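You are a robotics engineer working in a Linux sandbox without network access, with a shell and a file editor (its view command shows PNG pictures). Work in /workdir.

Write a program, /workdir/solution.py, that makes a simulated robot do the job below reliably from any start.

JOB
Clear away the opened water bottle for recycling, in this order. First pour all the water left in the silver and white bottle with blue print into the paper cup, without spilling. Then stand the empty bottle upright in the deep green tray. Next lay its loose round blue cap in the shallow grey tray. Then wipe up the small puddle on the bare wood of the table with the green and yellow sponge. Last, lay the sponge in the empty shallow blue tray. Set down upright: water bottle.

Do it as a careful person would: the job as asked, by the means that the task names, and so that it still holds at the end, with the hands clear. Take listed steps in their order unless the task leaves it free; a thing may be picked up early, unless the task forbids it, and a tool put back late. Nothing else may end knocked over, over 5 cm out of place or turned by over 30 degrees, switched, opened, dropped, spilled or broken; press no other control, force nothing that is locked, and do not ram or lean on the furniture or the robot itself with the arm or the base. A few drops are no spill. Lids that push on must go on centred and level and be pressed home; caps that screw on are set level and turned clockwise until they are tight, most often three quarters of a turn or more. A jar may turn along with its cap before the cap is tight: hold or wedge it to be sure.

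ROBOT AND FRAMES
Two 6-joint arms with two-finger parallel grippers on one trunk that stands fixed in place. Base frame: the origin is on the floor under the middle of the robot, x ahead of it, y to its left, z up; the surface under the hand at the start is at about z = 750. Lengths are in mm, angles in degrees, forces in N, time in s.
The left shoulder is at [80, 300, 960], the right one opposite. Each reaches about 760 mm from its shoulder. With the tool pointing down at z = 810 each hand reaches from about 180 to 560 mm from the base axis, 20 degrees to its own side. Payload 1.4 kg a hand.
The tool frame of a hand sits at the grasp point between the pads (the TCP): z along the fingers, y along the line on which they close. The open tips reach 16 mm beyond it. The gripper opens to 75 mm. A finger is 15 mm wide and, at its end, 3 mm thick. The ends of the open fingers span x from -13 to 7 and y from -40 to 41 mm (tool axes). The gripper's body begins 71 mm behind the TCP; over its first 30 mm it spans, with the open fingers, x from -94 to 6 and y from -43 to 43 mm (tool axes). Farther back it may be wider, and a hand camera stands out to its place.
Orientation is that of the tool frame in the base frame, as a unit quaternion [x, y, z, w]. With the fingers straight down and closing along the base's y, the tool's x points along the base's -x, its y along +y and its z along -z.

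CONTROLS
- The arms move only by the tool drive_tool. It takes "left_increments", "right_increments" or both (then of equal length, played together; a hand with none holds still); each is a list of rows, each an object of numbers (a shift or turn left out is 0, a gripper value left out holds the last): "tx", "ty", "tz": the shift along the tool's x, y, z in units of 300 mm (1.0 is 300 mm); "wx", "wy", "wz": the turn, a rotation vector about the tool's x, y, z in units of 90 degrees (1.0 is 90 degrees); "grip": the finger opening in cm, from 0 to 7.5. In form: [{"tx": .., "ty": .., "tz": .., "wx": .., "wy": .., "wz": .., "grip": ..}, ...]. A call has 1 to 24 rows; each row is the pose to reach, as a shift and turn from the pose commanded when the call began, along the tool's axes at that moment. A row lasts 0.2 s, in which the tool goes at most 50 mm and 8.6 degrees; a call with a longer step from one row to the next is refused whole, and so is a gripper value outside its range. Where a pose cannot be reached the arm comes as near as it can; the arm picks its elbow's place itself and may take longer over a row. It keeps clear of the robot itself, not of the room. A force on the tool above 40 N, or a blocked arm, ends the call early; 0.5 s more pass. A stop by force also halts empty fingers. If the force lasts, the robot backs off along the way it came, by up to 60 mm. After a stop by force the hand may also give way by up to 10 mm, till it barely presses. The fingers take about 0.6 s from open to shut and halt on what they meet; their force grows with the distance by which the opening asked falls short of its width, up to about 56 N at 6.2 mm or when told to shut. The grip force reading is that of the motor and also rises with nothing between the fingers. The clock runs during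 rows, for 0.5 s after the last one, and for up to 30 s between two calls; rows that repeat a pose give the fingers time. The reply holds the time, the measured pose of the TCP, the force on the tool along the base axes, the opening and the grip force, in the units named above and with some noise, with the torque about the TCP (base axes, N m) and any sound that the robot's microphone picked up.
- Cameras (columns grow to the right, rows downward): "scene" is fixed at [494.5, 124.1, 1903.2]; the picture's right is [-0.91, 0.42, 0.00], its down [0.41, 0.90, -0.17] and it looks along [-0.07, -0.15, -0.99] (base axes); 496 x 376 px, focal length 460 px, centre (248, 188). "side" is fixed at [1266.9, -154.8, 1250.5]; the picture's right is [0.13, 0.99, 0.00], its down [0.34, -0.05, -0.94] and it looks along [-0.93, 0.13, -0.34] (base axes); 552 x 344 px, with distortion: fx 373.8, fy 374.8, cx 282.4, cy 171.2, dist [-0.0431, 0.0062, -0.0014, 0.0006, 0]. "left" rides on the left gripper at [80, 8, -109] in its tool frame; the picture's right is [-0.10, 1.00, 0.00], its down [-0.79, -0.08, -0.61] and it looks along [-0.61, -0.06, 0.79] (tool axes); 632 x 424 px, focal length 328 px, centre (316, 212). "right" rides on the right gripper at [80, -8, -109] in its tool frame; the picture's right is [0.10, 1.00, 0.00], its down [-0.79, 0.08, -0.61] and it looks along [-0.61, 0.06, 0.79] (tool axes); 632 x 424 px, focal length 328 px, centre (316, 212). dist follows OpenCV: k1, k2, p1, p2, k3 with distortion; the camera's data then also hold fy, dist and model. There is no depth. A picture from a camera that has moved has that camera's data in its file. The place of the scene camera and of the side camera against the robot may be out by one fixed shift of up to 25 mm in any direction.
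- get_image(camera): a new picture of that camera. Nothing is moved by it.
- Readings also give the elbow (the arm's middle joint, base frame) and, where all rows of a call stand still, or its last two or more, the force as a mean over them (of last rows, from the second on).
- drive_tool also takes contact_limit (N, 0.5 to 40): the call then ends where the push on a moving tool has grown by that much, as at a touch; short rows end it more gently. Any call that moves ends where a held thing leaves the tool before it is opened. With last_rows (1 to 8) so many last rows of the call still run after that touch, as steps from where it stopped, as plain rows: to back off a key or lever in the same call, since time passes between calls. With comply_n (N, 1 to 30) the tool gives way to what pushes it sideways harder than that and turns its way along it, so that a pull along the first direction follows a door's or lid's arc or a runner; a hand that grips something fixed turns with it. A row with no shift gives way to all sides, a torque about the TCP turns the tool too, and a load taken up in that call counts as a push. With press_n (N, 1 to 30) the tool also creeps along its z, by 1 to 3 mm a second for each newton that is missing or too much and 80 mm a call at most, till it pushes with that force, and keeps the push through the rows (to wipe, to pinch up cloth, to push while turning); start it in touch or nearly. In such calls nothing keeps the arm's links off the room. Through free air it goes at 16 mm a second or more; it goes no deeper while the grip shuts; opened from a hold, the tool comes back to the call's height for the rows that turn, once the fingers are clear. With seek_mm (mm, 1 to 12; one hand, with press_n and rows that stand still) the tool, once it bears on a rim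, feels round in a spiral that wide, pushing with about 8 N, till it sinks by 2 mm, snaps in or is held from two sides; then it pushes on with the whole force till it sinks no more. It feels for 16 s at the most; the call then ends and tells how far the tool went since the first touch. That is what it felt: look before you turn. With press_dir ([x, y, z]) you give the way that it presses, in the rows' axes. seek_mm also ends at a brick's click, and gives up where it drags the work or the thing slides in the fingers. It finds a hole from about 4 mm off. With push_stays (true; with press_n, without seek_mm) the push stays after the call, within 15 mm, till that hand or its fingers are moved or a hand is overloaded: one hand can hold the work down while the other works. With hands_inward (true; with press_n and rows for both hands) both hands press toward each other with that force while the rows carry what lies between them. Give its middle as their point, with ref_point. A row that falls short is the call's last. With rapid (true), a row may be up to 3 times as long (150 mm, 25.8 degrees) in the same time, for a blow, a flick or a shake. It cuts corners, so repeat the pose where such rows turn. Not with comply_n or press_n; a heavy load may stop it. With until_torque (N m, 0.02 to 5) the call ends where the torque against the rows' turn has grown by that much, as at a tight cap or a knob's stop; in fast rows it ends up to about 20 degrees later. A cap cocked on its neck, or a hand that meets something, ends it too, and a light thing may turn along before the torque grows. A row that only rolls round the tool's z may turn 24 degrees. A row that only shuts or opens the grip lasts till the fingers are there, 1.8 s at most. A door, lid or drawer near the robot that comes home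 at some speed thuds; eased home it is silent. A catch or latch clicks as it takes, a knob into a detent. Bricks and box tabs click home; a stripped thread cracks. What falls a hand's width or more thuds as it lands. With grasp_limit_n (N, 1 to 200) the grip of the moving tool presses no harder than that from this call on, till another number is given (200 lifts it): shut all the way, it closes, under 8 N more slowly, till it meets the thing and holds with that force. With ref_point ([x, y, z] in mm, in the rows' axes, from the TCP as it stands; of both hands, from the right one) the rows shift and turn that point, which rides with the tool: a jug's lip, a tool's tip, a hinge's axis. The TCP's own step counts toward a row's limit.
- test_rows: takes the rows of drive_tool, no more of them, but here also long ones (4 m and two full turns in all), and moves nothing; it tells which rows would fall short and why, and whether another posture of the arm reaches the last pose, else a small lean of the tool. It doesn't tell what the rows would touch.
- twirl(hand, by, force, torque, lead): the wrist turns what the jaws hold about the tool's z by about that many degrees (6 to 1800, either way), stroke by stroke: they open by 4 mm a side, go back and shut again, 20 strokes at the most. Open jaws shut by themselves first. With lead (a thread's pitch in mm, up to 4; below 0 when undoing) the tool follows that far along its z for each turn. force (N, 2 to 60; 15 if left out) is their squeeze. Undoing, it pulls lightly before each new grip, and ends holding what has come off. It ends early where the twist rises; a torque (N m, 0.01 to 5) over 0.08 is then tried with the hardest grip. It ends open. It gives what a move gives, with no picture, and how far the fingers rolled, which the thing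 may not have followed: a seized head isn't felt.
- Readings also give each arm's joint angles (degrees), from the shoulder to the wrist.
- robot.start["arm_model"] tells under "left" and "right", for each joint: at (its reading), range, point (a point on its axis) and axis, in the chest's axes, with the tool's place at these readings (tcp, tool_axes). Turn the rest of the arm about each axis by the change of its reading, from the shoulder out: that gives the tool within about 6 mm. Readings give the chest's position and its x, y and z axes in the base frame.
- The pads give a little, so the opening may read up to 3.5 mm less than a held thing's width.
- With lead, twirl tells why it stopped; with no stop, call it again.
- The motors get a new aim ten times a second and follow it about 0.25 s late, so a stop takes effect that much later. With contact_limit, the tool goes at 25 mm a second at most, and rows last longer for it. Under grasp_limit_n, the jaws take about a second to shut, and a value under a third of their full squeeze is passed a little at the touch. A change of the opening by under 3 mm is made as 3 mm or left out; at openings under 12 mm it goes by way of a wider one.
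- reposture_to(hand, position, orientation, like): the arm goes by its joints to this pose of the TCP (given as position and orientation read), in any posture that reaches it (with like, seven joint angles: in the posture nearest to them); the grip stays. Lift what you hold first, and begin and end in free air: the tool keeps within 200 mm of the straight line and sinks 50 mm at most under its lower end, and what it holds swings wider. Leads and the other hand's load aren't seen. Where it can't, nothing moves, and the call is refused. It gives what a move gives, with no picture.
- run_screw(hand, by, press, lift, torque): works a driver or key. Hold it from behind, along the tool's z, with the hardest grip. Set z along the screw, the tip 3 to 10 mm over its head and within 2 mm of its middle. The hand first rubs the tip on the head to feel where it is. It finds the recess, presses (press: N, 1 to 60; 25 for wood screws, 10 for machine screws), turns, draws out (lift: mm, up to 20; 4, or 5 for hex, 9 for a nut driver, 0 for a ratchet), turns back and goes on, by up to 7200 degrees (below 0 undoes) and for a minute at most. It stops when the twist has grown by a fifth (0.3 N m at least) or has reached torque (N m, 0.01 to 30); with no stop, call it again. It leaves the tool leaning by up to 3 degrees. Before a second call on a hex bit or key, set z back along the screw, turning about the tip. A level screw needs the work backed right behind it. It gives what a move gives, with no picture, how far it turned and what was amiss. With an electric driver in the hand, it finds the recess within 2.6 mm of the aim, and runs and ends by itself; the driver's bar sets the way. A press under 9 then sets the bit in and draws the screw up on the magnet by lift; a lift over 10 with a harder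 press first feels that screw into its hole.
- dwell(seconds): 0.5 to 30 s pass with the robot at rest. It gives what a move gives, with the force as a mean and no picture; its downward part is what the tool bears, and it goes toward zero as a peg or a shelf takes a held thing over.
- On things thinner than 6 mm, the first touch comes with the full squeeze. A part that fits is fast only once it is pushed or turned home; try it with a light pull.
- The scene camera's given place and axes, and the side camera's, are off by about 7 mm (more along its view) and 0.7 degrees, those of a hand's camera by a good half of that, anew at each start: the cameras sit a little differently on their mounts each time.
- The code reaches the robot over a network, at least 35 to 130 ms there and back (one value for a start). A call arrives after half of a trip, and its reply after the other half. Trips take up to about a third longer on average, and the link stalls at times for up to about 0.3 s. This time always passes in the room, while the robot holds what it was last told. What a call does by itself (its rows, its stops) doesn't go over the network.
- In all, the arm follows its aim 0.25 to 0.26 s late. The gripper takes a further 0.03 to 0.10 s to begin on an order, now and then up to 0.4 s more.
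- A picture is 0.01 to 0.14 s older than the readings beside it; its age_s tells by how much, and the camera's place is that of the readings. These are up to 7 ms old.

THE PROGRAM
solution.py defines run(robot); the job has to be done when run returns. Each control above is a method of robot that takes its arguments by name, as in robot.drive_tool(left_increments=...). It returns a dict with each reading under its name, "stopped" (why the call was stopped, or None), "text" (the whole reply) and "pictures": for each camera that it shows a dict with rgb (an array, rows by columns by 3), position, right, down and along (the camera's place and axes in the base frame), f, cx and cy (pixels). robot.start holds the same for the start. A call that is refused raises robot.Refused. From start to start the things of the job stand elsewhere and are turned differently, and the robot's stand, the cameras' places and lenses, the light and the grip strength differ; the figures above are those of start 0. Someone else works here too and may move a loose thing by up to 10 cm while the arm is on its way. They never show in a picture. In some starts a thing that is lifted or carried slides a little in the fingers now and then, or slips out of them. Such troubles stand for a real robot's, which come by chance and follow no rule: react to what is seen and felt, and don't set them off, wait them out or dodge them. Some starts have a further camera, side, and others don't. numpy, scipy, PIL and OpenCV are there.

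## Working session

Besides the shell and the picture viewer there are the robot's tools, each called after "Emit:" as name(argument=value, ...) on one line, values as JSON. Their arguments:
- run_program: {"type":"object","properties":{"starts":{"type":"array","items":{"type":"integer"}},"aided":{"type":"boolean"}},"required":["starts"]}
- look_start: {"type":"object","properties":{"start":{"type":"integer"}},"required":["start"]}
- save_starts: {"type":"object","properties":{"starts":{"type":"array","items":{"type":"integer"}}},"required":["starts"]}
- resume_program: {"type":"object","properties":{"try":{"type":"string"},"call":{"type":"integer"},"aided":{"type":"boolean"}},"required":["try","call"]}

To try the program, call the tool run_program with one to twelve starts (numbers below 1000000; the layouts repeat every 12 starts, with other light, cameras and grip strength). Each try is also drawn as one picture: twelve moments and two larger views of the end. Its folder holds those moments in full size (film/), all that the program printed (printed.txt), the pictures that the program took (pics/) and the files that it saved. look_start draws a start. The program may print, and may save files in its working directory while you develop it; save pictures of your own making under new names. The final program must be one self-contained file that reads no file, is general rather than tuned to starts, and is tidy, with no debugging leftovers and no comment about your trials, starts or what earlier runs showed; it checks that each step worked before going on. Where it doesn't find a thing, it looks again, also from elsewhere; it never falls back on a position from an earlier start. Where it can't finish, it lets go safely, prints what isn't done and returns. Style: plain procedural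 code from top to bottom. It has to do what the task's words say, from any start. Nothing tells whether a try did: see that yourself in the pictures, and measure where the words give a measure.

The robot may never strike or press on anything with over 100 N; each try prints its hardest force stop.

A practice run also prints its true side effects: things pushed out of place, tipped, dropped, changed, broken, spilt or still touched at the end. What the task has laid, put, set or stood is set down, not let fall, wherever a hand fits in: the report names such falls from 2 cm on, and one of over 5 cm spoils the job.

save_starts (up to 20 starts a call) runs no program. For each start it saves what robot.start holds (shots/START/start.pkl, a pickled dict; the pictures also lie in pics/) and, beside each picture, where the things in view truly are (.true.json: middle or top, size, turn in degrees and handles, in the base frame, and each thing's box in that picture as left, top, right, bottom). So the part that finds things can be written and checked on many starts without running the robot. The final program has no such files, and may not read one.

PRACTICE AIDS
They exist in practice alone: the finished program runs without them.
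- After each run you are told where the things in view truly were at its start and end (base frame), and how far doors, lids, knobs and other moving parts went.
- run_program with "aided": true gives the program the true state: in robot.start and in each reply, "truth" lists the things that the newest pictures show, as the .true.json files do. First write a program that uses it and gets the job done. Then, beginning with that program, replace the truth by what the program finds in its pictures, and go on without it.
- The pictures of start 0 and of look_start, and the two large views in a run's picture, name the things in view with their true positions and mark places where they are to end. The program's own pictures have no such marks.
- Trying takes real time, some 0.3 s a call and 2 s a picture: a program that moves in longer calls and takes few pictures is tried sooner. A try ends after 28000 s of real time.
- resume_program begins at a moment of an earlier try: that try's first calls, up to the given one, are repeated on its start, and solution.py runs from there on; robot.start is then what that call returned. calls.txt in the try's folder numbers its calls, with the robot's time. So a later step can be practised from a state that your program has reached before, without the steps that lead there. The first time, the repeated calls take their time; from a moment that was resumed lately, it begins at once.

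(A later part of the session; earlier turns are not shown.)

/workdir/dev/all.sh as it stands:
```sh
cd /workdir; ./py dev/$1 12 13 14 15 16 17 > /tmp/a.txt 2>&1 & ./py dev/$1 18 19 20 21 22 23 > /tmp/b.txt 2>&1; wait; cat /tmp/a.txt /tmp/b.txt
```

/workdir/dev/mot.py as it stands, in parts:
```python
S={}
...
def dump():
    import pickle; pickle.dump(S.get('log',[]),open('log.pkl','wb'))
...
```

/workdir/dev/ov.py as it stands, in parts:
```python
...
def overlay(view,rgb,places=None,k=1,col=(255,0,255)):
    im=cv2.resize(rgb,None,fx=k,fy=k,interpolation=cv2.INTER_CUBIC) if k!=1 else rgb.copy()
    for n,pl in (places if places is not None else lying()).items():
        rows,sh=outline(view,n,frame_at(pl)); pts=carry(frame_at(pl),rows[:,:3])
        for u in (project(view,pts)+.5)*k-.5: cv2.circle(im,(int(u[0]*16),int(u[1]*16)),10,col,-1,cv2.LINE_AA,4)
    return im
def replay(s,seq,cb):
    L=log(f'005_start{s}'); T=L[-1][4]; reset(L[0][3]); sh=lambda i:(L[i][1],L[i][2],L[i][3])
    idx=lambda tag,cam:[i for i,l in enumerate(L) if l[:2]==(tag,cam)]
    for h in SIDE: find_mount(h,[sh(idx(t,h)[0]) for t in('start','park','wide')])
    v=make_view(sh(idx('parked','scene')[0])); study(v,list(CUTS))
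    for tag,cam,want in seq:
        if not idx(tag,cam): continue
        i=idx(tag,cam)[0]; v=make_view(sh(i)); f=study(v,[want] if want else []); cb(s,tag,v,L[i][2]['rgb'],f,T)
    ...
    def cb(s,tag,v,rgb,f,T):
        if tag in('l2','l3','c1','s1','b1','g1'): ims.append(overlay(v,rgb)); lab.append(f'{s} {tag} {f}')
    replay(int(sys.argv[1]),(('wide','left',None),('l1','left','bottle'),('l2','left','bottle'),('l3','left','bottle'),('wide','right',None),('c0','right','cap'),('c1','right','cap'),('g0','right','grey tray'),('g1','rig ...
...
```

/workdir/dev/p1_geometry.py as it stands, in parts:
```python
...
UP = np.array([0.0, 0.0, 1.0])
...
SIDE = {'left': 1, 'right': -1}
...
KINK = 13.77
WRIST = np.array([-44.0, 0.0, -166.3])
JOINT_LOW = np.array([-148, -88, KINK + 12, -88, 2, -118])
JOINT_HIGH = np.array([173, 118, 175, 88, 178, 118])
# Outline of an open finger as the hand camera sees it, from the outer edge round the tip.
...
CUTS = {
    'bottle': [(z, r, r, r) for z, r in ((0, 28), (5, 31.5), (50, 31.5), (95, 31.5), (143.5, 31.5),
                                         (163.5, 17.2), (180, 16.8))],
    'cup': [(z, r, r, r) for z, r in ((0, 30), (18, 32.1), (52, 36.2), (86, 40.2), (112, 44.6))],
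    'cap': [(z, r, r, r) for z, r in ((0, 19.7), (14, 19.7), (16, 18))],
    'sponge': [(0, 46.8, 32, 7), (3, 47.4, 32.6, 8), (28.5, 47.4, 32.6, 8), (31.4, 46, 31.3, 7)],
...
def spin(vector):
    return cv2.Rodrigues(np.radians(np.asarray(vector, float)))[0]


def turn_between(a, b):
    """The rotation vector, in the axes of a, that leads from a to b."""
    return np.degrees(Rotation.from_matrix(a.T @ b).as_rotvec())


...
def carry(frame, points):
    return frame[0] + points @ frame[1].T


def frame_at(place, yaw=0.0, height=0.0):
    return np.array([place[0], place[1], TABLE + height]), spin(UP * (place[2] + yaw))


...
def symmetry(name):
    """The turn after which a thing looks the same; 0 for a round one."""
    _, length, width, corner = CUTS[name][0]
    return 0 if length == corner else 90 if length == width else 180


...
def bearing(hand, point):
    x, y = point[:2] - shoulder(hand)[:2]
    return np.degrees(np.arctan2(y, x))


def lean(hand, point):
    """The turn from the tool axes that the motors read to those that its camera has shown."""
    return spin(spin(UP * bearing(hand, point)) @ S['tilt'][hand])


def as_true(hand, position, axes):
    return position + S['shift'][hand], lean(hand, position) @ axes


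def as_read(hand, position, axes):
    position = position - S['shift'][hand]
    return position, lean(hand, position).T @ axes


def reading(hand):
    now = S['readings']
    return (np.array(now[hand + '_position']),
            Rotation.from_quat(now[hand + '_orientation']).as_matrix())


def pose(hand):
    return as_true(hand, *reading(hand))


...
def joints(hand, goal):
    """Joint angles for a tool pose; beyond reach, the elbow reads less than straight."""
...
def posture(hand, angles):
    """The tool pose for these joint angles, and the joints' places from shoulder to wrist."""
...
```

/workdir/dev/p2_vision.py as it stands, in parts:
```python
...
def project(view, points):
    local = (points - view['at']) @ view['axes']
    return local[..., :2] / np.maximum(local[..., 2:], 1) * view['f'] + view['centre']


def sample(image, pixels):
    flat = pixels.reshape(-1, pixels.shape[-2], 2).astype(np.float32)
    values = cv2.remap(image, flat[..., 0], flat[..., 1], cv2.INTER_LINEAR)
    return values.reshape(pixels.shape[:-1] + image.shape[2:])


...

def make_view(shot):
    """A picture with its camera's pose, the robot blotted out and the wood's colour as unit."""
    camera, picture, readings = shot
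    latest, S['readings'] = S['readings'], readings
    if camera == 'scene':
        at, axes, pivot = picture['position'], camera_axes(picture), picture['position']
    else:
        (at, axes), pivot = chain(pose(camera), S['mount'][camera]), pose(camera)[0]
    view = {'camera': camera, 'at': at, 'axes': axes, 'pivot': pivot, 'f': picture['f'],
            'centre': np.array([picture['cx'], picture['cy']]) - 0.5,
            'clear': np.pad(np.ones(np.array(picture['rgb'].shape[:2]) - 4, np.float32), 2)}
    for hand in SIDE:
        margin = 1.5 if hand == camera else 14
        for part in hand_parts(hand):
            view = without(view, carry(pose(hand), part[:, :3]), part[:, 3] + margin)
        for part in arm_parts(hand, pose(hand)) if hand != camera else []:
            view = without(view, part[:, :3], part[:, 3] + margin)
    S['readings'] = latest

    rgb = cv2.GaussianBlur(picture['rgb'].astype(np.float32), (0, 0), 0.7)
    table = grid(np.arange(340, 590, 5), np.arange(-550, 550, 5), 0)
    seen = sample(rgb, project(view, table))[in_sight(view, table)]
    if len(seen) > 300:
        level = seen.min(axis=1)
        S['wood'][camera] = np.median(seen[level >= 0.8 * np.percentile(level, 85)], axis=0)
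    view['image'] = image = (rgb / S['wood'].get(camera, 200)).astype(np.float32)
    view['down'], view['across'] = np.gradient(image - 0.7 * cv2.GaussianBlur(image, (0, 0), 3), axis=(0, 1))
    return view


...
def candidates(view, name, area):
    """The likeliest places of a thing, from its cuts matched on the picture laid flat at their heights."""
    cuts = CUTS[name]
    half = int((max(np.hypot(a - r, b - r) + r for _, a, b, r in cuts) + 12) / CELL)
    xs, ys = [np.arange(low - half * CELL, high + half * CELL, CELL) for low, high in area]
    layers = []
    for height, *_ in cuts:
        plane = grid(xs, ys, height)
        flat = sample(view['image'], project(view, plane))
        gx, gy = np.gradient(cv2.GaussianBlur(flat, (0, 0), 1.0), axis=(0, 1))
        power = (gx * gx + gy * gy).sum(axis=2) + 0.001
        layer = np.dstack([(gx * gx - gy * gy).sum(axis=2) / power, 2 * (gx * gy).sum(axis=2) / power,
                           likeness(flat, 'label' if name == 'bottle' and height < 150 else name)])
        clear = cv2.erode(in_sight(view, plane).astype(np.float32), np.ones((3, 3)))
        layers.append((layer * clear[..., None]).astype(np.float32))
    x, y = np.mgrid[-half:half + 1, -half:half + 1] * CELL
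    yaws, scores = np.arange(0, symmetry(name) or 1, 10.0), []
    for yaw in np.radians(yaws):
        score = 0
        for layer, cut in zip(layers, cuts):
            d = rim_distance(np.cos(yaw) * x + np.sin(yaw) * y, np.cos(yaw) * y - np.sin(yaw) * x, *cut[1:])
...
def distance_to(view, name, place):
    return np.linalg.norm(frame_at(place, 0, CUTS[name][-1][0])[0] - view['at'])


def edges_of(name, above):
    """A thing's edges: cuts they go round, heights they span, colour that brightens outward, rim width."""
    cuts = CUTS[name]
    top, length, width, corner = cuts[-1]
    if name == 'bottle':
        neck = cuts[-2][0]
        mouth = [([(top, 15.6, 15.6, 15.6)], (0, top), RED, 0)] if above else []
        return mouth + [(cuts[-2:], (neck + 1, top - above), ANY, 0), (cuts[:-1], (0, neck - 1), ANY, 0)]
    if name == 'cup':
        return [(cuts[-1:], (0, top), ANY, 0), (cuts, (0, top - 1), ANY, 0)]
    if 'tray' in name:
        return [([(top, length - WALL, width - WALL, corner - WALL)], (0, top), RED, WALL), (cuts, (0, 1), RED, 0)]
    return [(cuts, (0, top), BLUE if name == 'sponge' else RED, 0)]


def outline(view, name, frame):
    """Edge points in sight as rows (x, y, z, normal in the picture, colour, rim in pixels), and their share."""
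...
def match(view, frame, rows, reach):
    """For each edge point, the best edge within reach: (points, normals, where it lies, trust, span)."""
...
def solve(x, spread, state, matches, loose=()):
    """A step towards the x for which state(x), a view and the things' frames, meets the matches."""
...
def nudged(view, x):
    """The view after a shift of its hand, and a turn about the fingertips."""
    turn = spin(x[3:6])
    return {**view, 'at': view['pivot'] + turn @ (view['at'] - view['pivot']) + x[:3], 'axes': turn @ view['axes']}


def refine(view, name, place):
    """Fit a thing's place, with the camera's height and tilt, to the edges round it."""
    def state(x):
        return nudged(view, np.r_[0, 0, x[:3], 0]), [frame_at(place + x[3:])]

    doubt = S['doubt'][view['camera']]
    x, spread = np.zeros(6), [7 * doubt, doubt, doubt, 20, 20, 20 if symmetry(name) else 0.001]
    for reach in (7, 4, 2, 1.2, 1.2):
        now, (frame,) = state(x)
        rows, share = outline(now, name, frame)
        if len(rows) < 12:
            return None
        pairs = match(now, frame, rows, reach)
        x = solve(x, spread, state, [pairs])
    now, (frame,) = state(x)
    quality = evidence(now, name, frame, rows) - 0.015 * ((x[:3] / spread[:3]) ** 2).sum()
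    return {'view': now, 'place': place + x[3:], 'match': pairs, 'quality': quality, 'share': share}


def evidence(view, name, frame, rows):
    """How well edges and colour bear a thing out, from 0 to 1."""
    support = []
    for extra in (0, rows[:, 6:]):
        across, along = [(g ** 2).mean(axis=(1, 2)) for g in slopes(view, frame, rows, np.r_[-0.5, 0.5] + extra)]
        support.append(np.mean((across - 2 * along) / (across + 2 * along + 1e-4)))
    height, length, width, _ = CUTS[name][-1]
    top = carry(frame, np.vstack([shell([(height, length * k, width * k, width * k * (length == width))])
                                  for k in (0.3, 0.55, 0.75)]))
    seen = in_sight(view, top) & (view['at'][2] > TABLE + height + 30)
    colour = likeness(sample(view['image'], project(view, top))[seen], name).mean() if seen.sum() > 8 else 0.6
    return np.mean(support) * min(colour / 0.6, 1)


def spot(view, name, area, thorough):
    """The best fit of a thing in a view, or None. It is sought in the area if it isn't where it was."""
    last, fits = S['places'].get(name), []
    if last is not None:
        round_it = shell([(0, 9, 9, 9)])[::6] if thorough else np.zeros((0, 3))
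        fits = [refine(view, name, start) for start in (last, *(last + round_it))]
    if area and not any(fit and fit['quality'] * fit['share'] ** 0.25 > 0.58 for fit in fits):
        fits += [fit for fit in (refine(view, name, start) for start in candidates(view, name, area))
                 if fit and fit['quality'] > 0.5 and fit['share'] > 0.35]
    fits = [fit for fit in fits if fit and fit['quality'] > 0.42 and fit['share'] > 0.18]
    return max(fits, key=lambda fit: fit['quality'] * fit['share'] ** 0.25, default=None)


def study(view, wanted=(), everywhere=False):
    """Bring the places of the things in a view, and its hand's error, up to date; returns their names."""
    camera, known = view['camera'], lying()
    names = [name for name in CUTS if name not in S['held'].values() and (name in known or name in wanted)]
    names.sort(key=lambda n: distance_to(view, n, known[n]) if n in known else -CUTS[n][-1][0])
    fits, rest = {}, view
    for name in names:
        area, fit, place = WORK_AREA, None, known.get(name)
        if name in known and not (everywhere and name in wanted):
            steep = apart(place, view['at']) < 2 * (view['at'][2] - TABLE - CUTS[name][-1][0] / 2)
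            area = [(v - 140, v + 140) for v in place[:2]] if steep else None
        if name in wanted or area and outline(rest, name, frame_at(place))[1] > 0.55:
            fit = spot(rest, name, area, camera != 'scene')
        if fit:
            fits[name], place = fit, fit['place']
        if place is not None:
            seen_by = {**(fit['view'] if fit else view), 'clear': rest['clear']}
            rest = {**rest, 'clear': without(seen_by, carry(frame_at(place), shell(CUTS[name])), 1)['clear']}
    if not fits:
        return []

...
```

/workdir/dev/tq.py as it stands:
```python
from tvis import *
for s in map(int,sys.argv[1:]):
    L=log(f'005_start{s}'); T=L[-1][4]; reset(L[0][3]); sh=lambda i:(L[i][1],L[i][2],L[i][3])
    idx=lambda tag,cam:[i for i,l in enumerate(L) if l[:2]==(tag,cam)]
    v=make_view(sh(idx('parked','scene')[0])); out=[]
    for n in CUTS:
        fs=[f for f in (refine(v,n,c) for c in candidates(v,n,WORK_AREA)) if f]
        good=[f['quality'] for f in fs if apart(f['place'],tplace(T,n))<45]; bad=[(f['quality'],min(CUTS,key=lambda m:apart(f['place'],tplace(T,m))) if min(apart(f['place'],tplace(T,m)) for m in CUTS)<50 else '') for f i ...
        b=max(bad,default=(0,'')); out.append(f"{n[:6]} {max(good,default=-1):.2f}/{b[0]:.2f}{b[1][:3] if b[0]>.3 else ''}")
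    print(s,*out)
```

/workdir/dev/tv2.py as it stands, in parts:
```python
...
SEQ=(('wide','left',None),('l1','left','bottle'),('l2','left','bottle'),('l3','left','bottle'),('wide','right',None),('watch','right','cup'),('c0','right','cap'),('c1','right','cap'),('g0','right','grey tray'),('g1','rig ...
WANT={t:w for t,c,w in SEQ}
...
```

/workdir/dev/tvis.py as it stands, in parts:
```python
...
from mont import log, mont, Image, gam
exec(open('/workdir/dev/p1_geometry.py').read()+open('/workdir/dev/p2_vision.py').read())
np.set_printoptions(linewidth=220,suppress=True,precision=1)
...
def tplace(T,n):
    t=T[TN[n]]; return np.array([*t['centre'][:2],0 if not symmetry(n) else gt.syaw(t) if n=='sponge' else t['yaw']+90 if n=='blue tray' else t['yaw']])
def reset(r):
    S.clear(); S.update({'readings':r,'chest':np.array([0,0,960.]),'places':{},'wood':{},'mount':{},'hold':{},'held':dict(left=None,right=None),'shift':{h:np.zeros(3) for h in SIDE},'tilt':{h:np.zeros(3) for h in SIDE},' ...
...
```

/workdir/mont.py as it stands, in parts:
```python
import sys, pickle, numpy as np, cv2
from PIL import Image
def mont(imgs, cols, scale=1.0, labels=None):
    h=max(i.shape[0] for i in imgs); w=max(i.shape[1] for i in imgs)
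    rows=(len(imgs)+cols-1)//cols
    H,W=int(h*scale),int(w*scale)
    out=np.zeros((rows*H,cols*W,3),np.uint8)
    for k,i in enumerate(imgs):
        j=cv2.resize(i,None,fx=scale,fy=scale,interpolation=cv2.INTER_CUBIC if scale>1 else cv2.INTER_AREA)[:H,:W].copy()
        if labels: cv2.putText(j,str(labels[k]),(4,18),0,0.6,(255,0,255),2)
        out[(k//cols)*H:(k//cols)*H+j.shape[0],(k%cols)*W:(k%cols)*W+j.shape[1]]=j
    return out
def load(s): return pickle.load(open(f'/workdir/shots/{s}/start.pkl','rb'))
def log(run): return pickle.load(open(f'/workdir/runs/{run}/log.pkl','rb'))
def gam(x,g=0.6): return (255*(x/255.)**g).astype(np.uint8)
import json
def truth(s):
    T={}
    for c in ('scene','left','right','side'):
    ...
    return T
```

View /workdir/pics/t.png

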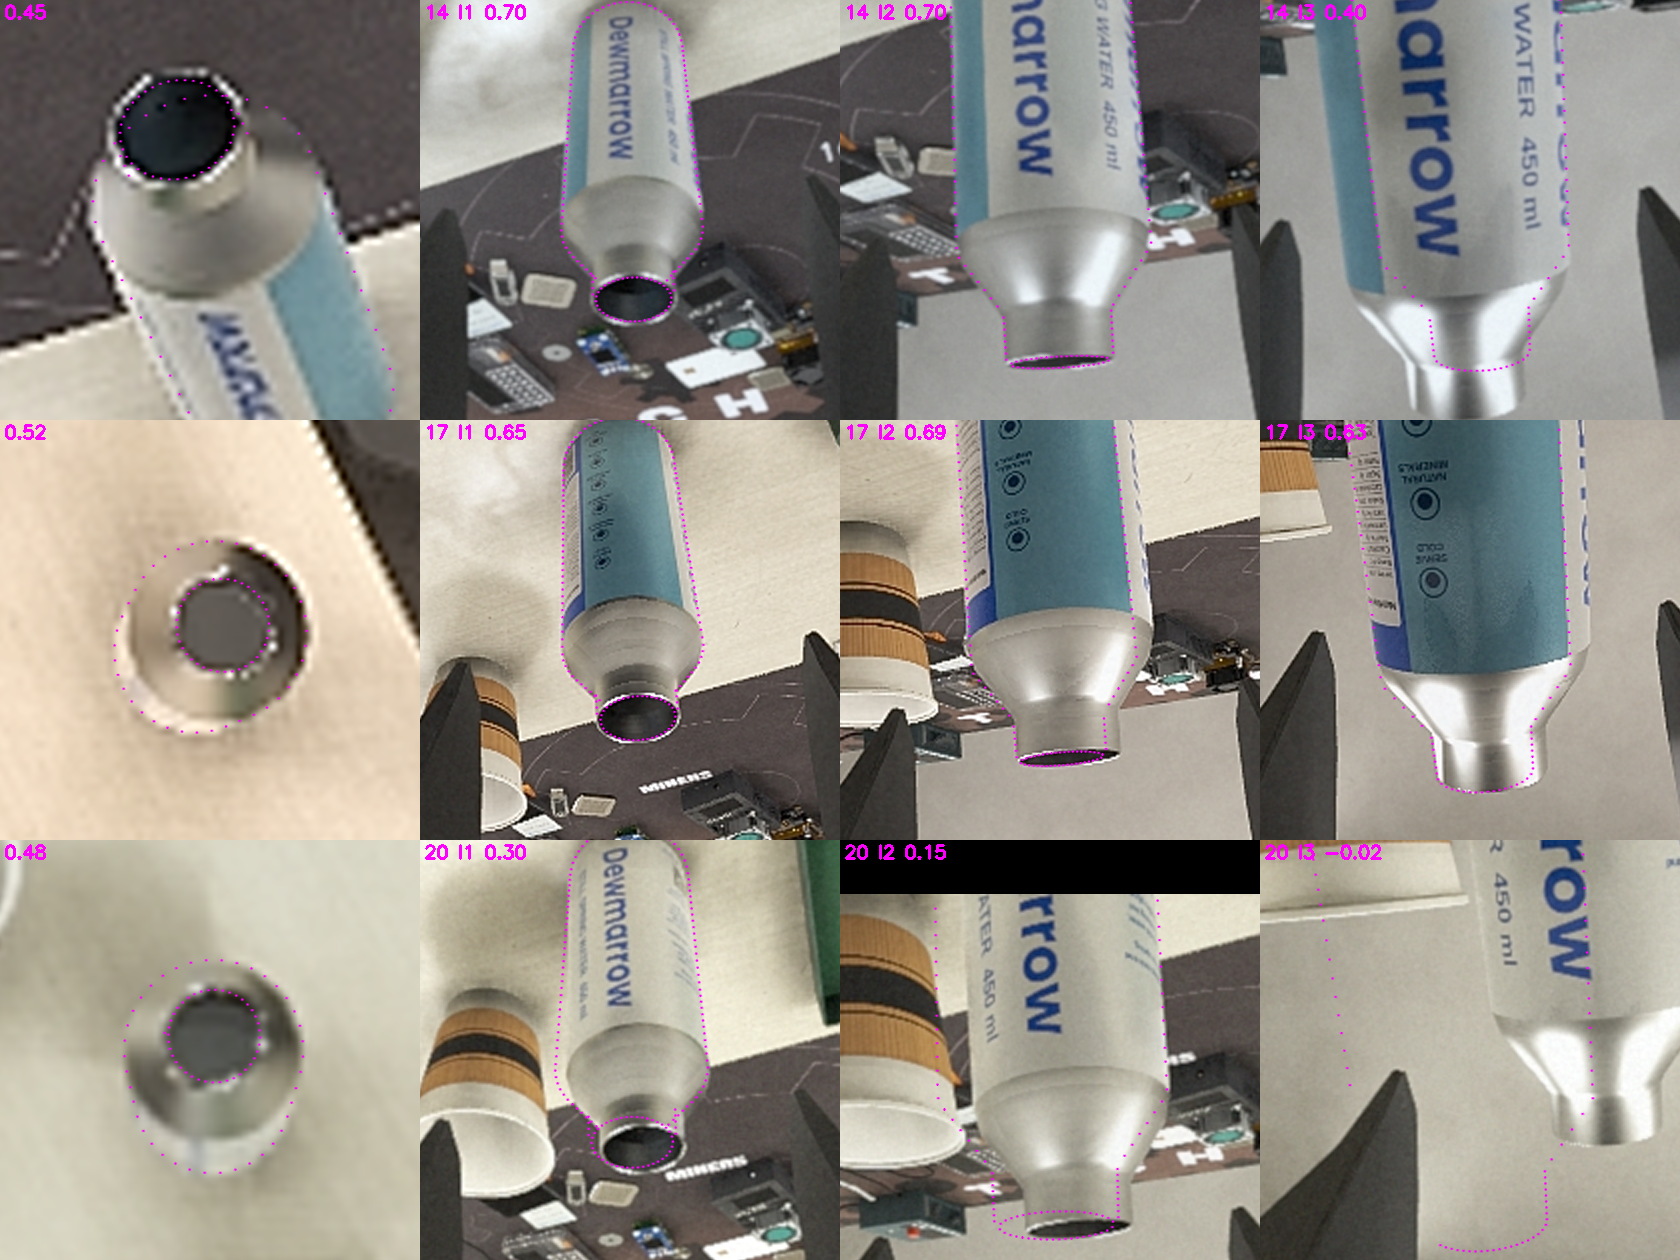

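```bash
cd /workdir && cat > /tmp/edit.py <<'EOF'
s=open('/workdir/dev/p2_vision.py').read()
s=s.replace("""        neck = cuts[-2][0]
        mouth = [([(top, 15.6, 15.6, 15.6)], (0, top), RED, 0)] if above else []
        return mouth + [(cuts[-2:], (neck + 1, top - above), ANY, 0), (cuts[:-1], (0, neck - 1), ANY, 0)]
""","""        collar, neck = cuts[-3][0], cuts[-2][0]
        edges = [(cuts[-2:], (neck + 1, top - above), ANY, 0), (cuts[:-1], (0, collar - 1), ANY, 0),
                 (cuts[-3:-1], (collar + (not above), neck - 1), ANY, 0)]
        return edges + [([(top, 15.6, 15.6, 15.6)], (0, top), RED, 0)] * int(above)
""")
a=s.index('def refine'); b=s.index('def evidence')
s=s[:a]+'''def refine(view, name, place, rise, reaches):
    """Fit a thing's place, with the camera's height and tilt, to the edges round it."""
    def state(x):
        return nudged(view, np.r_[0, 0, x[:3], 0]), [frame_at(place + x[3:])]

    doubt = S['doubt'][view['camera']]
    x, spread = np.r_[rise, np.zeros(5)], [7 * doubt, doubt, doubt, 20, 20, 20 if symmetry(name) else 0.001]
    for reach in (*reaches, 1.2, 1.2):
        now, (frame,) = state(x)
        rows, share = outline(now, name, frame)
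        if len(rows) < 12:
            return []
        pairs = match(now, frame, rows, reach)
        x = solve(x, spread, state, [pairs])
    now, (frame,) = state(x)
    quality = evidence(now, name, frame, rows) - 0.01 * ((x[:3] / spread[:3]) ** 2).sum()
    return [{'view': now, 'place': place + x[3:], 'match': pairs, 'quality': quality, 'share': share,
             'score': quality * share ** 0.25}]


def fits_near(view, name, place):
    """Fits of a thing from a place, and from the likeliest shifts that an arm's play can explain."""
    fits = refine(view, name, place, 0, (7, 4, 2))
    rows = outline(view, name, frame_at(place))[0][::2]
    if view['camera'] == 'scene' or len(rows) < 8:
        return fits
    steps = np.mgrid[-11:12, -11:12, -8:9].reshape(3, -1).T
    shifts = steps * max(distance_to(view, name, place) / 130, 1.3)
    grain = sample(view['grain'], project(view, carry(frame_at(place), rows[:, :3]) + shifts[:, None]))
    nx, ny = rows[:, 3:5].T
    score = (grain @ np.diag([1, 2]) * np.c_[nx * nx - ny * ny, nx * ny]).sum(axis=(1, 2))
    for _ in range(3):
        best = score.argmax()
        fits += refine(view, name, place + shifts[best] * [1, 1, 0], -shifts[best, 2], (2,))
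        score[abs(steps - steps[best]).max(axis=1) < 4] = -np.inf
    return fits


'''+s[b:]
a=s.index('def spot('); b=s.index('def study')
s=s[:a]+'''def spot(view, name, area):
    """The best fit of a thing in a view, or None. It is sought in the area if it isn't where it was."""
    fits = fits_near(view, name, S['places'][name]) if name in S['places'] else []
    if area and not any(fit['score'] > 0.58 for fit in fits):
        fits += [fit for start in candidates(view, name, area) for fit in fits_near(view, name, start)
                 if fit['quality'] > 0.5 and fit['share'] > 0.35]
    return max((fit for fit in fits if fit['quality'] > 0.42 and fit['share'] > 0.18),
               key=lambda fit: fit['score'], default=None)


'''+s[b:]
s=s.replace("spot(rest, name, area, camera != 'scene')","spot(rest, name, area)")
s=s.replace("""    view['down'], view['across'] = np.gradient(image - 0.7 * cv2.GaussianBlur(image, (0, 0), 3), axis=(0, 1))
""","""    view['down'], view['across'] = gy, gx = np.gradient(image - 0.7 * cv2.GaussianBlur(image, (0, 0), 3), axis=(0, 1))
    view['grain'] = cv2.GaussianBlur(grain_of(gx, gy, 0.0006), (0, 0), 0.8)
""")
s=s.replace('''def make_view(shot):''','''def grain_of(gx, gy, faint):
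    """The direction of edges as a doubled angle, of nearly unit length unless they are faint."""
    power = (gx * gx + gy * gy).sum(axis=2) + faint
    return np.dstack([(gx * gx - gy * gy).sum(axis=2) / power, 2 * (gx * gy).sum(axis=2) / power])


def make_view(shot):''')
s=s.replace("""        power = (gx * gx + gy * gy).sum(axis=2) + 0.001
        layer = np.dstack([(gx * gx - gy * gy).sum(axis=2) / power, 2 * (gx * gy).sum(axis=2) / power,
                           likeness""","""        layer = np.dstack([grain_of(gx, gy, 0.001), likeness""")
open('/workdir/dev/p2_vision.py','w').write(s)
s=open('/workdir/dev/tq.py').read()
s=s.replace("fs=[f for f in (refine(v,n,c) for c in candidates(v,n,WORK_AREA)) if f]","fs=[f for c in candidates(v,n,WORK_AREA) for f in fits_near(v,n,c)]").replace("for n in CUTS:","for n in ('bottle','cup'):")
open('/workdir/dev/tq.py','w').write(s)
EOF
./py /tmp/edit.py; dev/all.sh tq.py | tr '\n' ';'; echo; time dev/all.sh tv2.py | cut -c1-150
```

```text
12 bottle 0.64/0.47cup cup 0.87/0.33bot;13 bottle 0.56/0.54cup cup 0.91/0.30;14 bottle 0.43/0.20 cup 0.73/0.26;15 bottle 0.71/0.10 cup 0.76/0.37gre;16 bottle 0.53/0.29 cup 0.77/0.22;17 bottle 0.54/0.40cup cup 0.79/0.31;18 bottle 0.60/0.27 cup 0.84/0.24;19 bottle 0.60/0.24 cup 0.79/0.35;20 bottle 0.53/0.31cup cup 0.82/0.29;21 bottle 0.54/0.24 cup 0.66/0.40cup;22 bottle 0.65/0.25 cup 0.88/0.29;23 bottle 0.64/0.25 cup 0.81/0.24;
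12 wide:3 l1:3/3(0.7,0,z5) l2:1/2(1.6,-5,z7) l3:1/2(1.7,-3,z13) wide:5 watch:4/4(2.8,10,z-2) c0:2/4(0.1,0,z-3) c1:1/4(0.0,-0,z-3) g0:1/1(1.0,2,z0) g1:
13 wide:3 l1:5/4(0.3,1,z-2) l2:3/5(0.2,0,z-7) l3:1/4(1.1,1,z-11) wide:5 watch:5/3(0.5,6,z1) c0:2/5(0.2,4,z2) c1:1/5(0.0,1,z-0) g0:1/1(0.6,0,z0) g1:1/1
14 wide:3 l1:3/4(2.3,-0,z-5) l2:2/2(0.5,1,z-14) l3:1/2(3.3,1,z-19) wide:5 watch:4/4(2.5,10,z-1) c0:2/5(0.1,1,z-3) c1:1/6(0.0,-1,z-5) g0:1/2(0.0,1,z-1)
15 wide:3 l1:5/4(0.3,-0,z-2) l2:3/4(1.9,5,z-7) l3:1/4(0.4,1,z-11) wide:5 watch:5/4(2.0,10,z0) c0:3/5(0.1,1,z-0) c1:2/6(0.3,0,z0) g0:1/2(0.6,0,z2) g1:1
16 wide:3 l1:4/4(0.7,-1,z4) l2:2/2(4.4,8,z9) l3:1/2(1.8,-1,z12) wide:5 watch:4/3(1.8,6,z-7) c0:3/4(0.1,2,z-4) c1:1/3(0.0,0,z-7) g0:1/1(0.0,-1,z-2) g1:
17 wide:4 l1:4/3(0.4,-0,z-0) l2:2/3(5.0,-12,z-4) l3:1/2(12.3,-23,z-3) wide:4 watch:5/2(9.2,-7,z6) c0:2/5(0.1,1,z3) c1:1/4(0.1,1,z7) g0:1/2(0.2,1,z7) g
18 wide:3 l1:4/4(0.3,1,z-1) l2:2/3(1.1,-2,z-8) l3:1/3(0.2,1,z-12) wide:4 watch:4/3(1.5,4,z1) c0:1/3(0.2,0,z2) c1:1/5(0.3,1,z1) g0:1/1(0.0,-0,z2) g1:1/
19 wide:4 l1:4/4(0.2,1,z-3) l2:3/4(2.6,6,z-9) l3:1/3(2.9,4,z-16) wide:5 watch:5/4(3.5,-0,z-7) c0:4/5(0.1,1,z-5) c1:1/5(0.1,-0,z-8) g0:1/2(0.9,3,z-2) g
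20 wide:3 l1:5/4(1.0,1,z6) l2:1/2(0.4,-1,z9) l3:1/2(2.6,-5,z14) wide:5 watch:5/3(0.6,1,z1) c0:2/5(0.2,1,z-1) c1:1/3(0.0,0,z-0) g0:1/2(0.6,-4,z3) g1:1/
21 wide:3 l1:3/4(2.4,-4,z-6) l2:2/2(4.9,12,z-8) l3:1/2(4.0,5,z-16) wide:5 watch:5/3(0.3,-1,z4) c0:2/5(0.1,2,z3) c1:1/4(0.0,1,z2) g0:1/1(0.2,1,z7) g1:1
22 wide:4 l1:4/5(2.7,-3,z-2) l2:2/2(1.7,2,z-5) l3:1/2(1.0,-6,z-6) wide:5 watch:5/3(3.7,1,z-8) c0:2/5(0.1,-1,z-6) c1:1/5(0.1,-1,z-9) g0:1/1(1.2,4,z-2) 
23 wide:3 l1:2/2(1.4,3,z0) l2:2/2(1.0,-2,z-3) l3:1/2(1.1,-2,z-2) wide:5 watch:4/3(15.6,-16,z-1) c0:1/4(0.1,2,z0) c1:1/3(0.0,-0,z-0) g0:1/1(1.4,4,z6) g
real	0m58.214s
user	1m50.962s
sys	0m2.622s
```

```bash
cd /workdir && rm -f pics/t.png; cat > /tmp/z.py <<'EOF'
from tv2 import *
ims=[];lab=[]
def crop(v,rgb,pl,k,w=200,h=220):
    im=overlay(v,gam(rgb,.8),{'bottle':pl},k=k); c=(project(v,frame_at(pl,0,135)[0][None])[0]*k).astype(int)
    im=np.pad(im,((h,h),(w,w),(0,0))); return im[c[1]+h//2:c[1]+h+h//2,c[0]+w//2:c[0]+w+w//2]
def cb(s,tag,v,rgb,f,T):
    if tag in('l2','l3'): ims.append(crop(v,rgb,S['places']['bottle'],1.25)); lab.append(f"{s} {tag}")
for s in range(12,24): replay(s,SEQ[:4],cb)
Image.fromarray(mont(ims,8,1,lab)).save('pics/t.png')
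EOF
./py /tmp/z.py
```

```text
(no output)
```

View /workdir/pics/t.png

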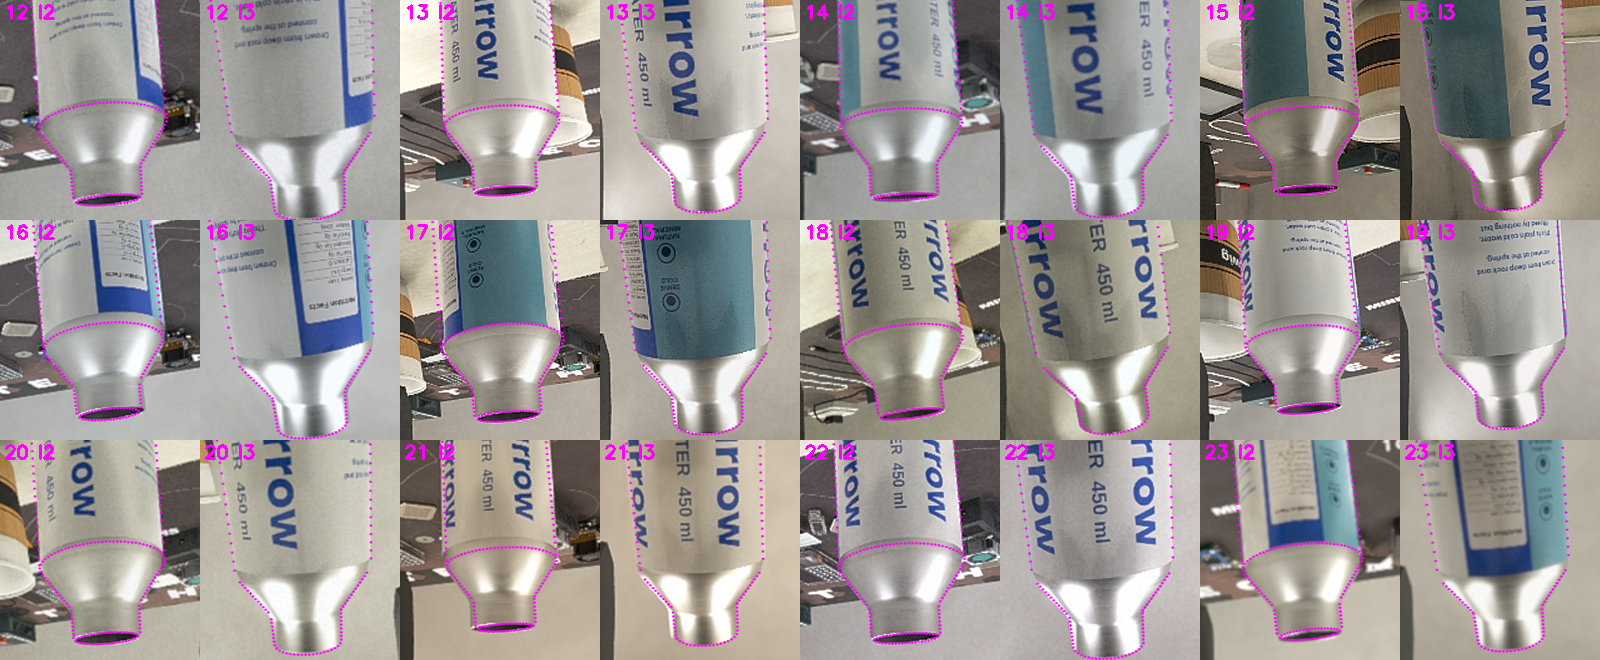

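```bash
cd /workdir && cat > /tmp/edit.py <<'EOF'
s=open('/workdir/dev/p1_geometry.py').read()
a=s.index('def lean('); b=s.index('def reading')
s=s[:a]+'''def lean(hand, point):
    """The turn from the tool axes that the motors read to those that its camera has shown."""
    return spin(spin(UP * bearing(hand, point)) @ S['tilt'][hand])


def as_true(hand, position, axes):
    pivot = position + axes @ PIVOT
    axes = lean(hand, pivot) @ axes
    return pivot + S['shift'][hand] - axes @ PIVOT, axes


def as_read(hand, position, axes):
    pivot = position + axes @ PIVOT - S['shift'][hand]
    axes = lean(hand, pivot).T @ axes
    return pivot - axes @ PIVOT, axes


'''+s[b:]
s=s.replace("WRIST = np.array([-44.0, 0.0, -166.3])\n","WRIST = np.array([-44.0, 0.0, -166.3])\nPIVOT = np.array([-44.0, 0.0, -240.0])\n")
open('/workdir/dev/p1_geometry.py','w').write(s)
s=open('/workdir/dev/p2_vision.py').read()
s=s.replace("S['mount'][camera]), pose(camera)[0]","S['mount'][camera]), carry(pose(camera), PIVOT)")
s=s.replace("and a turn about the fingertips","and a turn about the wrist")
s=s.replace("""    return {**view, 'at': view['pivot'] + turn @ (view['at'] - view['pivot']) + x[:3], 'axes': turn @ view['axes']}""","""    return {**view, 'at': view['pivot'] + turn @ (view['at'] - view['pivot']) + x[:3], 'axes': turn @ view['axes']}""")
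open('/workdir/dev/p2_vision.py','w').write(s)
EOF
./py /tmp/edit.py; cat > dev/tp.py <<'EOF'
from tv2 import *
out=[]
for s in map(int,sys.argv[1:]):
    def cb(s,tag,v,rgb,f,T):
        if not f: return
        h=v['camera']; w=WANT[tag] if WANT[tag] in f else f[0]; off=tplace(T,w)[:2]-S['places'][w][:2]
        p,R=pose_at(h); out.append((s,h,tag,len(f),p[0]+[*off,0],p[1],*R))
    import ov
    mv=ov.make_view
    def mk(shot):
        global last; last=shot[2]; return mv(shot)
    ov.make_view=mk
    def pose_at(h):
        k=S['readings']; S['readings']=last; r=pose(h),reading(h); S['readings']=k; return r
    replay(s,SEQ,cb); ov.make_view=mv
pickle.dump(out,open(f'/tmp/tp{sys.argv[1]}.pkl','wb'))
EOF
dev/all.sh tp.py; cat > /tmp/z.py <<'EOF'
from tvis import *
D=pickle.load(open('/tmp/tp12.pkl','rb'))+pickle.load(open('/tmp/tp18.pkl','rb')); reset({})
for back in (0,100,166,200,240,280,330):
  for x in (-44,):
    P=np.array([x*min(1,back/166),0,-back]); res={'left':[],'right':[]}; mean=[]; rot={'left':[],'right':[]}; near=[]
    for s in range(12,24):
        for h in SIDE:
            if (s,h)==(14,'right'): continue
            E=[];W=[]
            for d in D:
                if d[:2]==(s,h) and d[2] not in('watch','wide'):
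                    _,_,tag,n,p,R,q,Q=d; Z=spin(UP*bearing(h,q+Q@P)); E.append(((p+R@P)-(q+Q@P))@Z); W.append(np.degrees(Rotation.from_matrix(R@Q.T).as_rotvec())@Z)
            E=np.array(E); res[h]+=list(E-E.mean(0)); mean.append(E.mean(0)); rot[h]+=list(W-np.mean(W,0))
    print(back,'within',*[np.std(res[h],0) for h in SIDE],'between',np.mean(mean,0),np.std(mean,0),'rot',np.std(rot['left'],0),np.std(rot['right'],0))
EOF
./py /tmp/z.py
```

```text
0 within [3.9 0.9 3.5] [1.9 3.  1.4] between [-1.8  0.9 -1.5] [2.3 3.6 6. ] rot [0.6 0.2 0.1] [0.4 0.5 0.1]
100 within [3.5 1.4 2.4] [2.2 2.9 1.2] between [-1.4  0.6 -1.4] [3.5 3.3 4.7] rot [0.6 0.2 0.1] [0.4 0.5 0.1]
166 within [3.3 1.9 1.7] [2.6 2.9 1.2] between [-1.1  0.5 -1.2] [5.4 3.5 3.9] rot [0.6 0.2 0.1] [0.4 0.5 0.1]
200 within [3.3 2.2 1.5] [2.8 3.  1.2] between [-1.   0.5 -1.2] [6.3 3.7 3.3] rot [0.6 0.2 0.1] [0.4 0.5 0.1]
240 within [3.3 2.5 1.4] [3.  3.1 1.3] between [-0.8  0.5 -1. ] [7.3 4.  2.7] rot [0.6 0.2 0.1] [0.4 0.5 0.1]
280 within [3.3 2.8 1.5] [3.3 3.3 1.4] between [-0.6  0.4 -0.9] [8.4 4.4 2.2] rot [0.6 0.2 0.1] [0.5 0.5 0.1]
330 within [3.4 3.2 1.7] [3.6 3.7 1.7] between [-0.4  0.4 -0.8] [9.8 4.9 1.9] rot [0.6 0.2 0.1] [0.5 0.5 0.1]
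```

```bash
cd /workdir && grep -E "^(over|low|touch|STOP|w[0-9]|c[2367]|b[12])" runs/004_start0/printed.txt | sed 's/ T \[.*\] w/ w/; s/ q .*//' | cut -c1-200; cat > /tmp/edit.py <<'EOF'
for f in ('p1_geometry','p2_vision'):
    s=open(f'/workdir/dev/{f}.py').read()
    s=s.replace("PIVOT = np.array([-44.0, 0.0, -240.0])\n","").replace("PIVOT","WRIST")
    if f=='p2_vision':
        s=s.replace("if n in known else -CUTS[n][-1][0])","if n in known else 5000 * (n == 'bottle'))")
        s=s.replace("    return np.mean(support) * min(colour / 0.6, 1)","    return np.mean(support) * min(colour / 0.6, 1) * (1.25 if name == 'bottle' else 1)")
    else:
        s=s.replace("""    pivot = position + axes @ WRIST
    axes = lean(hand, pivot) @ axes
    return pivot + S""","""    wrist = position + axes @ WRIST
    axes = lean(hand, wrist) @ axes
    return wrist + S""").replace("""    pivot = position + axes @ WRIST - S['shift'][hand]
    axes = lean(hand, pivot).T @ axes
    return pivot -""","""    wrist = position + axes @ WRIST - S['shift'][hand]
    axes = lean(hand, wrist).T @ axes
    return wrist -""")
    open(f'/workdir/dev/{f}.py','w').write(s)
EOF
./py /tmp/edit.py; cat > /tmp/z.py <<'EOF'
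from tvis import *
L=log('004_start0'); reset(L[0][3]); e=[];f=[]
for l in L:
    S['readings']=l[3]
    for h in SIDE:
        q=np.delete(l[3][h+'_joint angles'],2); j=joints(h,pose(h)); e.append(j-q); p=posture(h,j)[0]; f.append([np.linalg.norm(p[0]-pose(h)[0]),np.linalg.norm(turn_between(p[1],pose(h)[1]))])
print(np.abs(e).max(0),np.max(f,0),[k for k in L[0][3] if 'chest' in k])
for s in range(12):
    T=log(f'005_start{s+12}')[-1][4]; print(s,*[f'{n[:3]}{tplace(T,n).astype(int).tolist()}' for n in CUTS])
EOF
./py /tmp/z.py
```

```text
over left t 58.5 pos [527.9 291.4 910.5] err [ -3.1  -0.6 -11.5] [-0.4  1.4 -0.9] F [0.3, -0.3, -1.8] w 60.8 53.9
low left t 60.2 pos [535.1 293.7 874.9] err [4.1 1.7 7.9] [-0.2 -0.6  0.4] F [2.9, 1.2, 1.0] w 60.8 54.0
touch left t 63.5 pos [537.4 292.8 849.7] err [ 6.4  0.8 12.7] [-0.2 -2.9  0.4] F [0.3, 0.6, 3.4] w 60.8 53.3
STOP right stopped in row 16 (right hand): the force on the tool changed by as much as was asked; the commanded pose now lies on the row's line, as far along as the tool got
c2 right t 79.7 pos [411.1 -98.7 768.8] err [ 1.1  1.3 20.8] [-0.2  0.2 -0.1] F [-0.9, -0.9, -0.8] w 75.0 0.0
c3 right t 80.6 pos [411.  -99.1 769.1] err [-0.1 -0.4 -2.7] [-0.2  0.2 -0.1] F [0.2, -0.9, -1.1] w 75.0 0.0
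c6 right t 88.6 pos [ 541.2 -238.8  827.7] err [-57.8  67.2  46.7] [ 0.2 -1.   6.5] F [0.6, 0.5, -2.2] w 38.6 16.1
c7 right t 91.7 pos [ 545.1 -251.6  816.5] err [-53.9  54.4  70.5] [ 0.2 -1.   5.3] F [0.6, 0.1, 0.3] w 38.6 16.1
w0 right t 110.5 pos [ 503.7 -165.7  848.2] err [ 3.7 -0.7  8.2] [ 0.2 -1.3 -0.3] F [-12.6, -3.8, -1.2] w 23.4 16.7
w1 right t 112.4 pos [ 500.7 -163.2  799.5] err [0.7 1.8 4.5] [ 0.1 -0.6  0. ] F [3.3, 0.3, 0.9] w 23.4 16.2
STOP right stopped in row 5 (right hand): the force on the tool changed by as much as was asked; the commanded pose now lies on the row's line, as far along as the tool got
w2 right t 114.1 pos [ 498.  -164.5  789.3] err [-2.   0.5 29.3] [-0.1  0.2  0.1] F [-5.3, -2.1, -1.0] w 23.4 15.6
w30 right t 115.5 pos [ 535.4 -157.3  797.4] err [-42.6   7.2   8.1] [ 0.6 -2.1  0.5] F [-5.9, -1.1, 4.5] w 23.4 16.5
w31 right t 117.0 pos [ 504.3 -165.5  773. ] err [  6.3  -1.  -16.3] [ 0.2 -0.5  0.2] F [12.0, 4.7, 3.2] w 23.6 16.9
w32 right t 118.5 pos [ 535.3 -159.4  792.6] err [-42.7   5.1   3.3] [ 1.1 -1.7  0. ] F [-6.7, 0.2, 8.5] w 23.6 17.4
w33 right t 120.1 pos [ 508.5 -165.3  775.4] err [ 10.5  -0.8 -13.9] [ 0.8 -1.3 -0.1] F [10.2, 4.0, 3.9] w 23.6 18.0
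w4 right t 122.2 pos [ 501.7 -169.6  839.1] err [ -6.8  -4.3 -16.3] [-1.8  3.4 -0.1] F [-12.8, -4.6, -1.1] w 23.4 16.7
b1 right t 126.0 pos [ 429.  -356.6  814. ] err [ 3.  -0.6  7. ] [-0.6 -1.4  0.1] F [0.7, 0.7, -0.2] w 23.4 16.2
b1b right t 126.8 pos [ 424.2 -356.3  804.4] err [-1.8 -0.3 -2.6] [ 0.   0.2 -0.1] F [-0.6, 0.8, 0.2] w 23.4 15.9
STOP right stopped in row 11 (right hand): the force on the tool changed by as much as was asked; the commanded pose now lies on the row's line, as far along as the tool got
b2 right t 129.6 pos [ 426.  -355.3  788.1] err [ 0.   0.7 26.1] [0.4 0.3 0. ] F [-0.5, 0.5, 1.5] w 23.4 16.4
[0.1 0.5 1.  0.5 0.2 0.3] [0.2 0. ] ['chest position', 'chest axes']
0 bot[579, 146, 0] cup[475, 46, 0] cap[410, -100, 0] spo[390, -242, 167] gre[531, 292, -101] gre[599, -306, 176] blu[421, -358, 177]
1 bot[443, 144, 0] cup[579, 118, 0] cap[410, 0, 0] spo[393, -96, 132] gre[485, 362, 178] gre[596, -233, 7] blu[464, -269, 234]
2 bot[547, 147, 0] cup[507, -10, 0] cap[360, -50, 0] spo[374, -151, -167] gre[447, 283, 88] gre[540, -250, -90] blu[379, -327, -88]
3 bot[442, 3, 0] cup[594, -19, 0] cap[410, -100, 0] spo[430, -201, -97] gre[459, 250, -173] gre[590, -300, -90] blu[416, -355, 10]
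4 bot[513, 222, 0] cup[526, 63, 0] cap[410, 0, 0] spo[407, -127, -100] gre[453, 364, -3] gre[587, -300, -87] blu[443, -319, -73]
5 bot[421, 177, 0] cup[553, -1, 0] cap[410, -50, 0] spo[454, -245, 127] gre[438, 396, -45] gre[600, -264, 6] blu[557, -401, 88]
6 bot[449, 90, 0] cup[599, 23, 0] cap[410, -100, 0] spo[445, -260, 122] gre[456, 302, 93] gre[594, -363, 10] blu[446, -433, 217]
7 bot[420, 127, 0] cup[450, 21, 0] cap[360, -50, 0] spo[340, -156, 125] gre[411, 397, 41] gre[540, -250, -90] blu[495, -380, 182]
8 bot[482, 174, 0] cup[545, 53, 0] cap[410, 0, 0] spo[384, -151, 141] gre[534, 339, 179] gre[546, -197, -79] blu[448, -356, 269]
9 bot[530, 165, 0] cup[489, 0, 0] cap[360, -50, 0] spo[382, -209, -172] gre[465, 326, -64] gre[542, -282, 179] blu[400, -425, 105]
10 bot[555, 178, 0] cup[499, 67, 0] cap[410, 0, 0] spo[405, -127, -174] gre[439, 357, 9] gre[590, -200, -90] blu[449, -270, 68]
11 bot[546, 230, 0] cup[511, 108, 0] cap[360, 0, 0] spo[354, -125, 92] gre[419, 439, 133] gre[548, -220, -88] blu[385, -329, 192]
```

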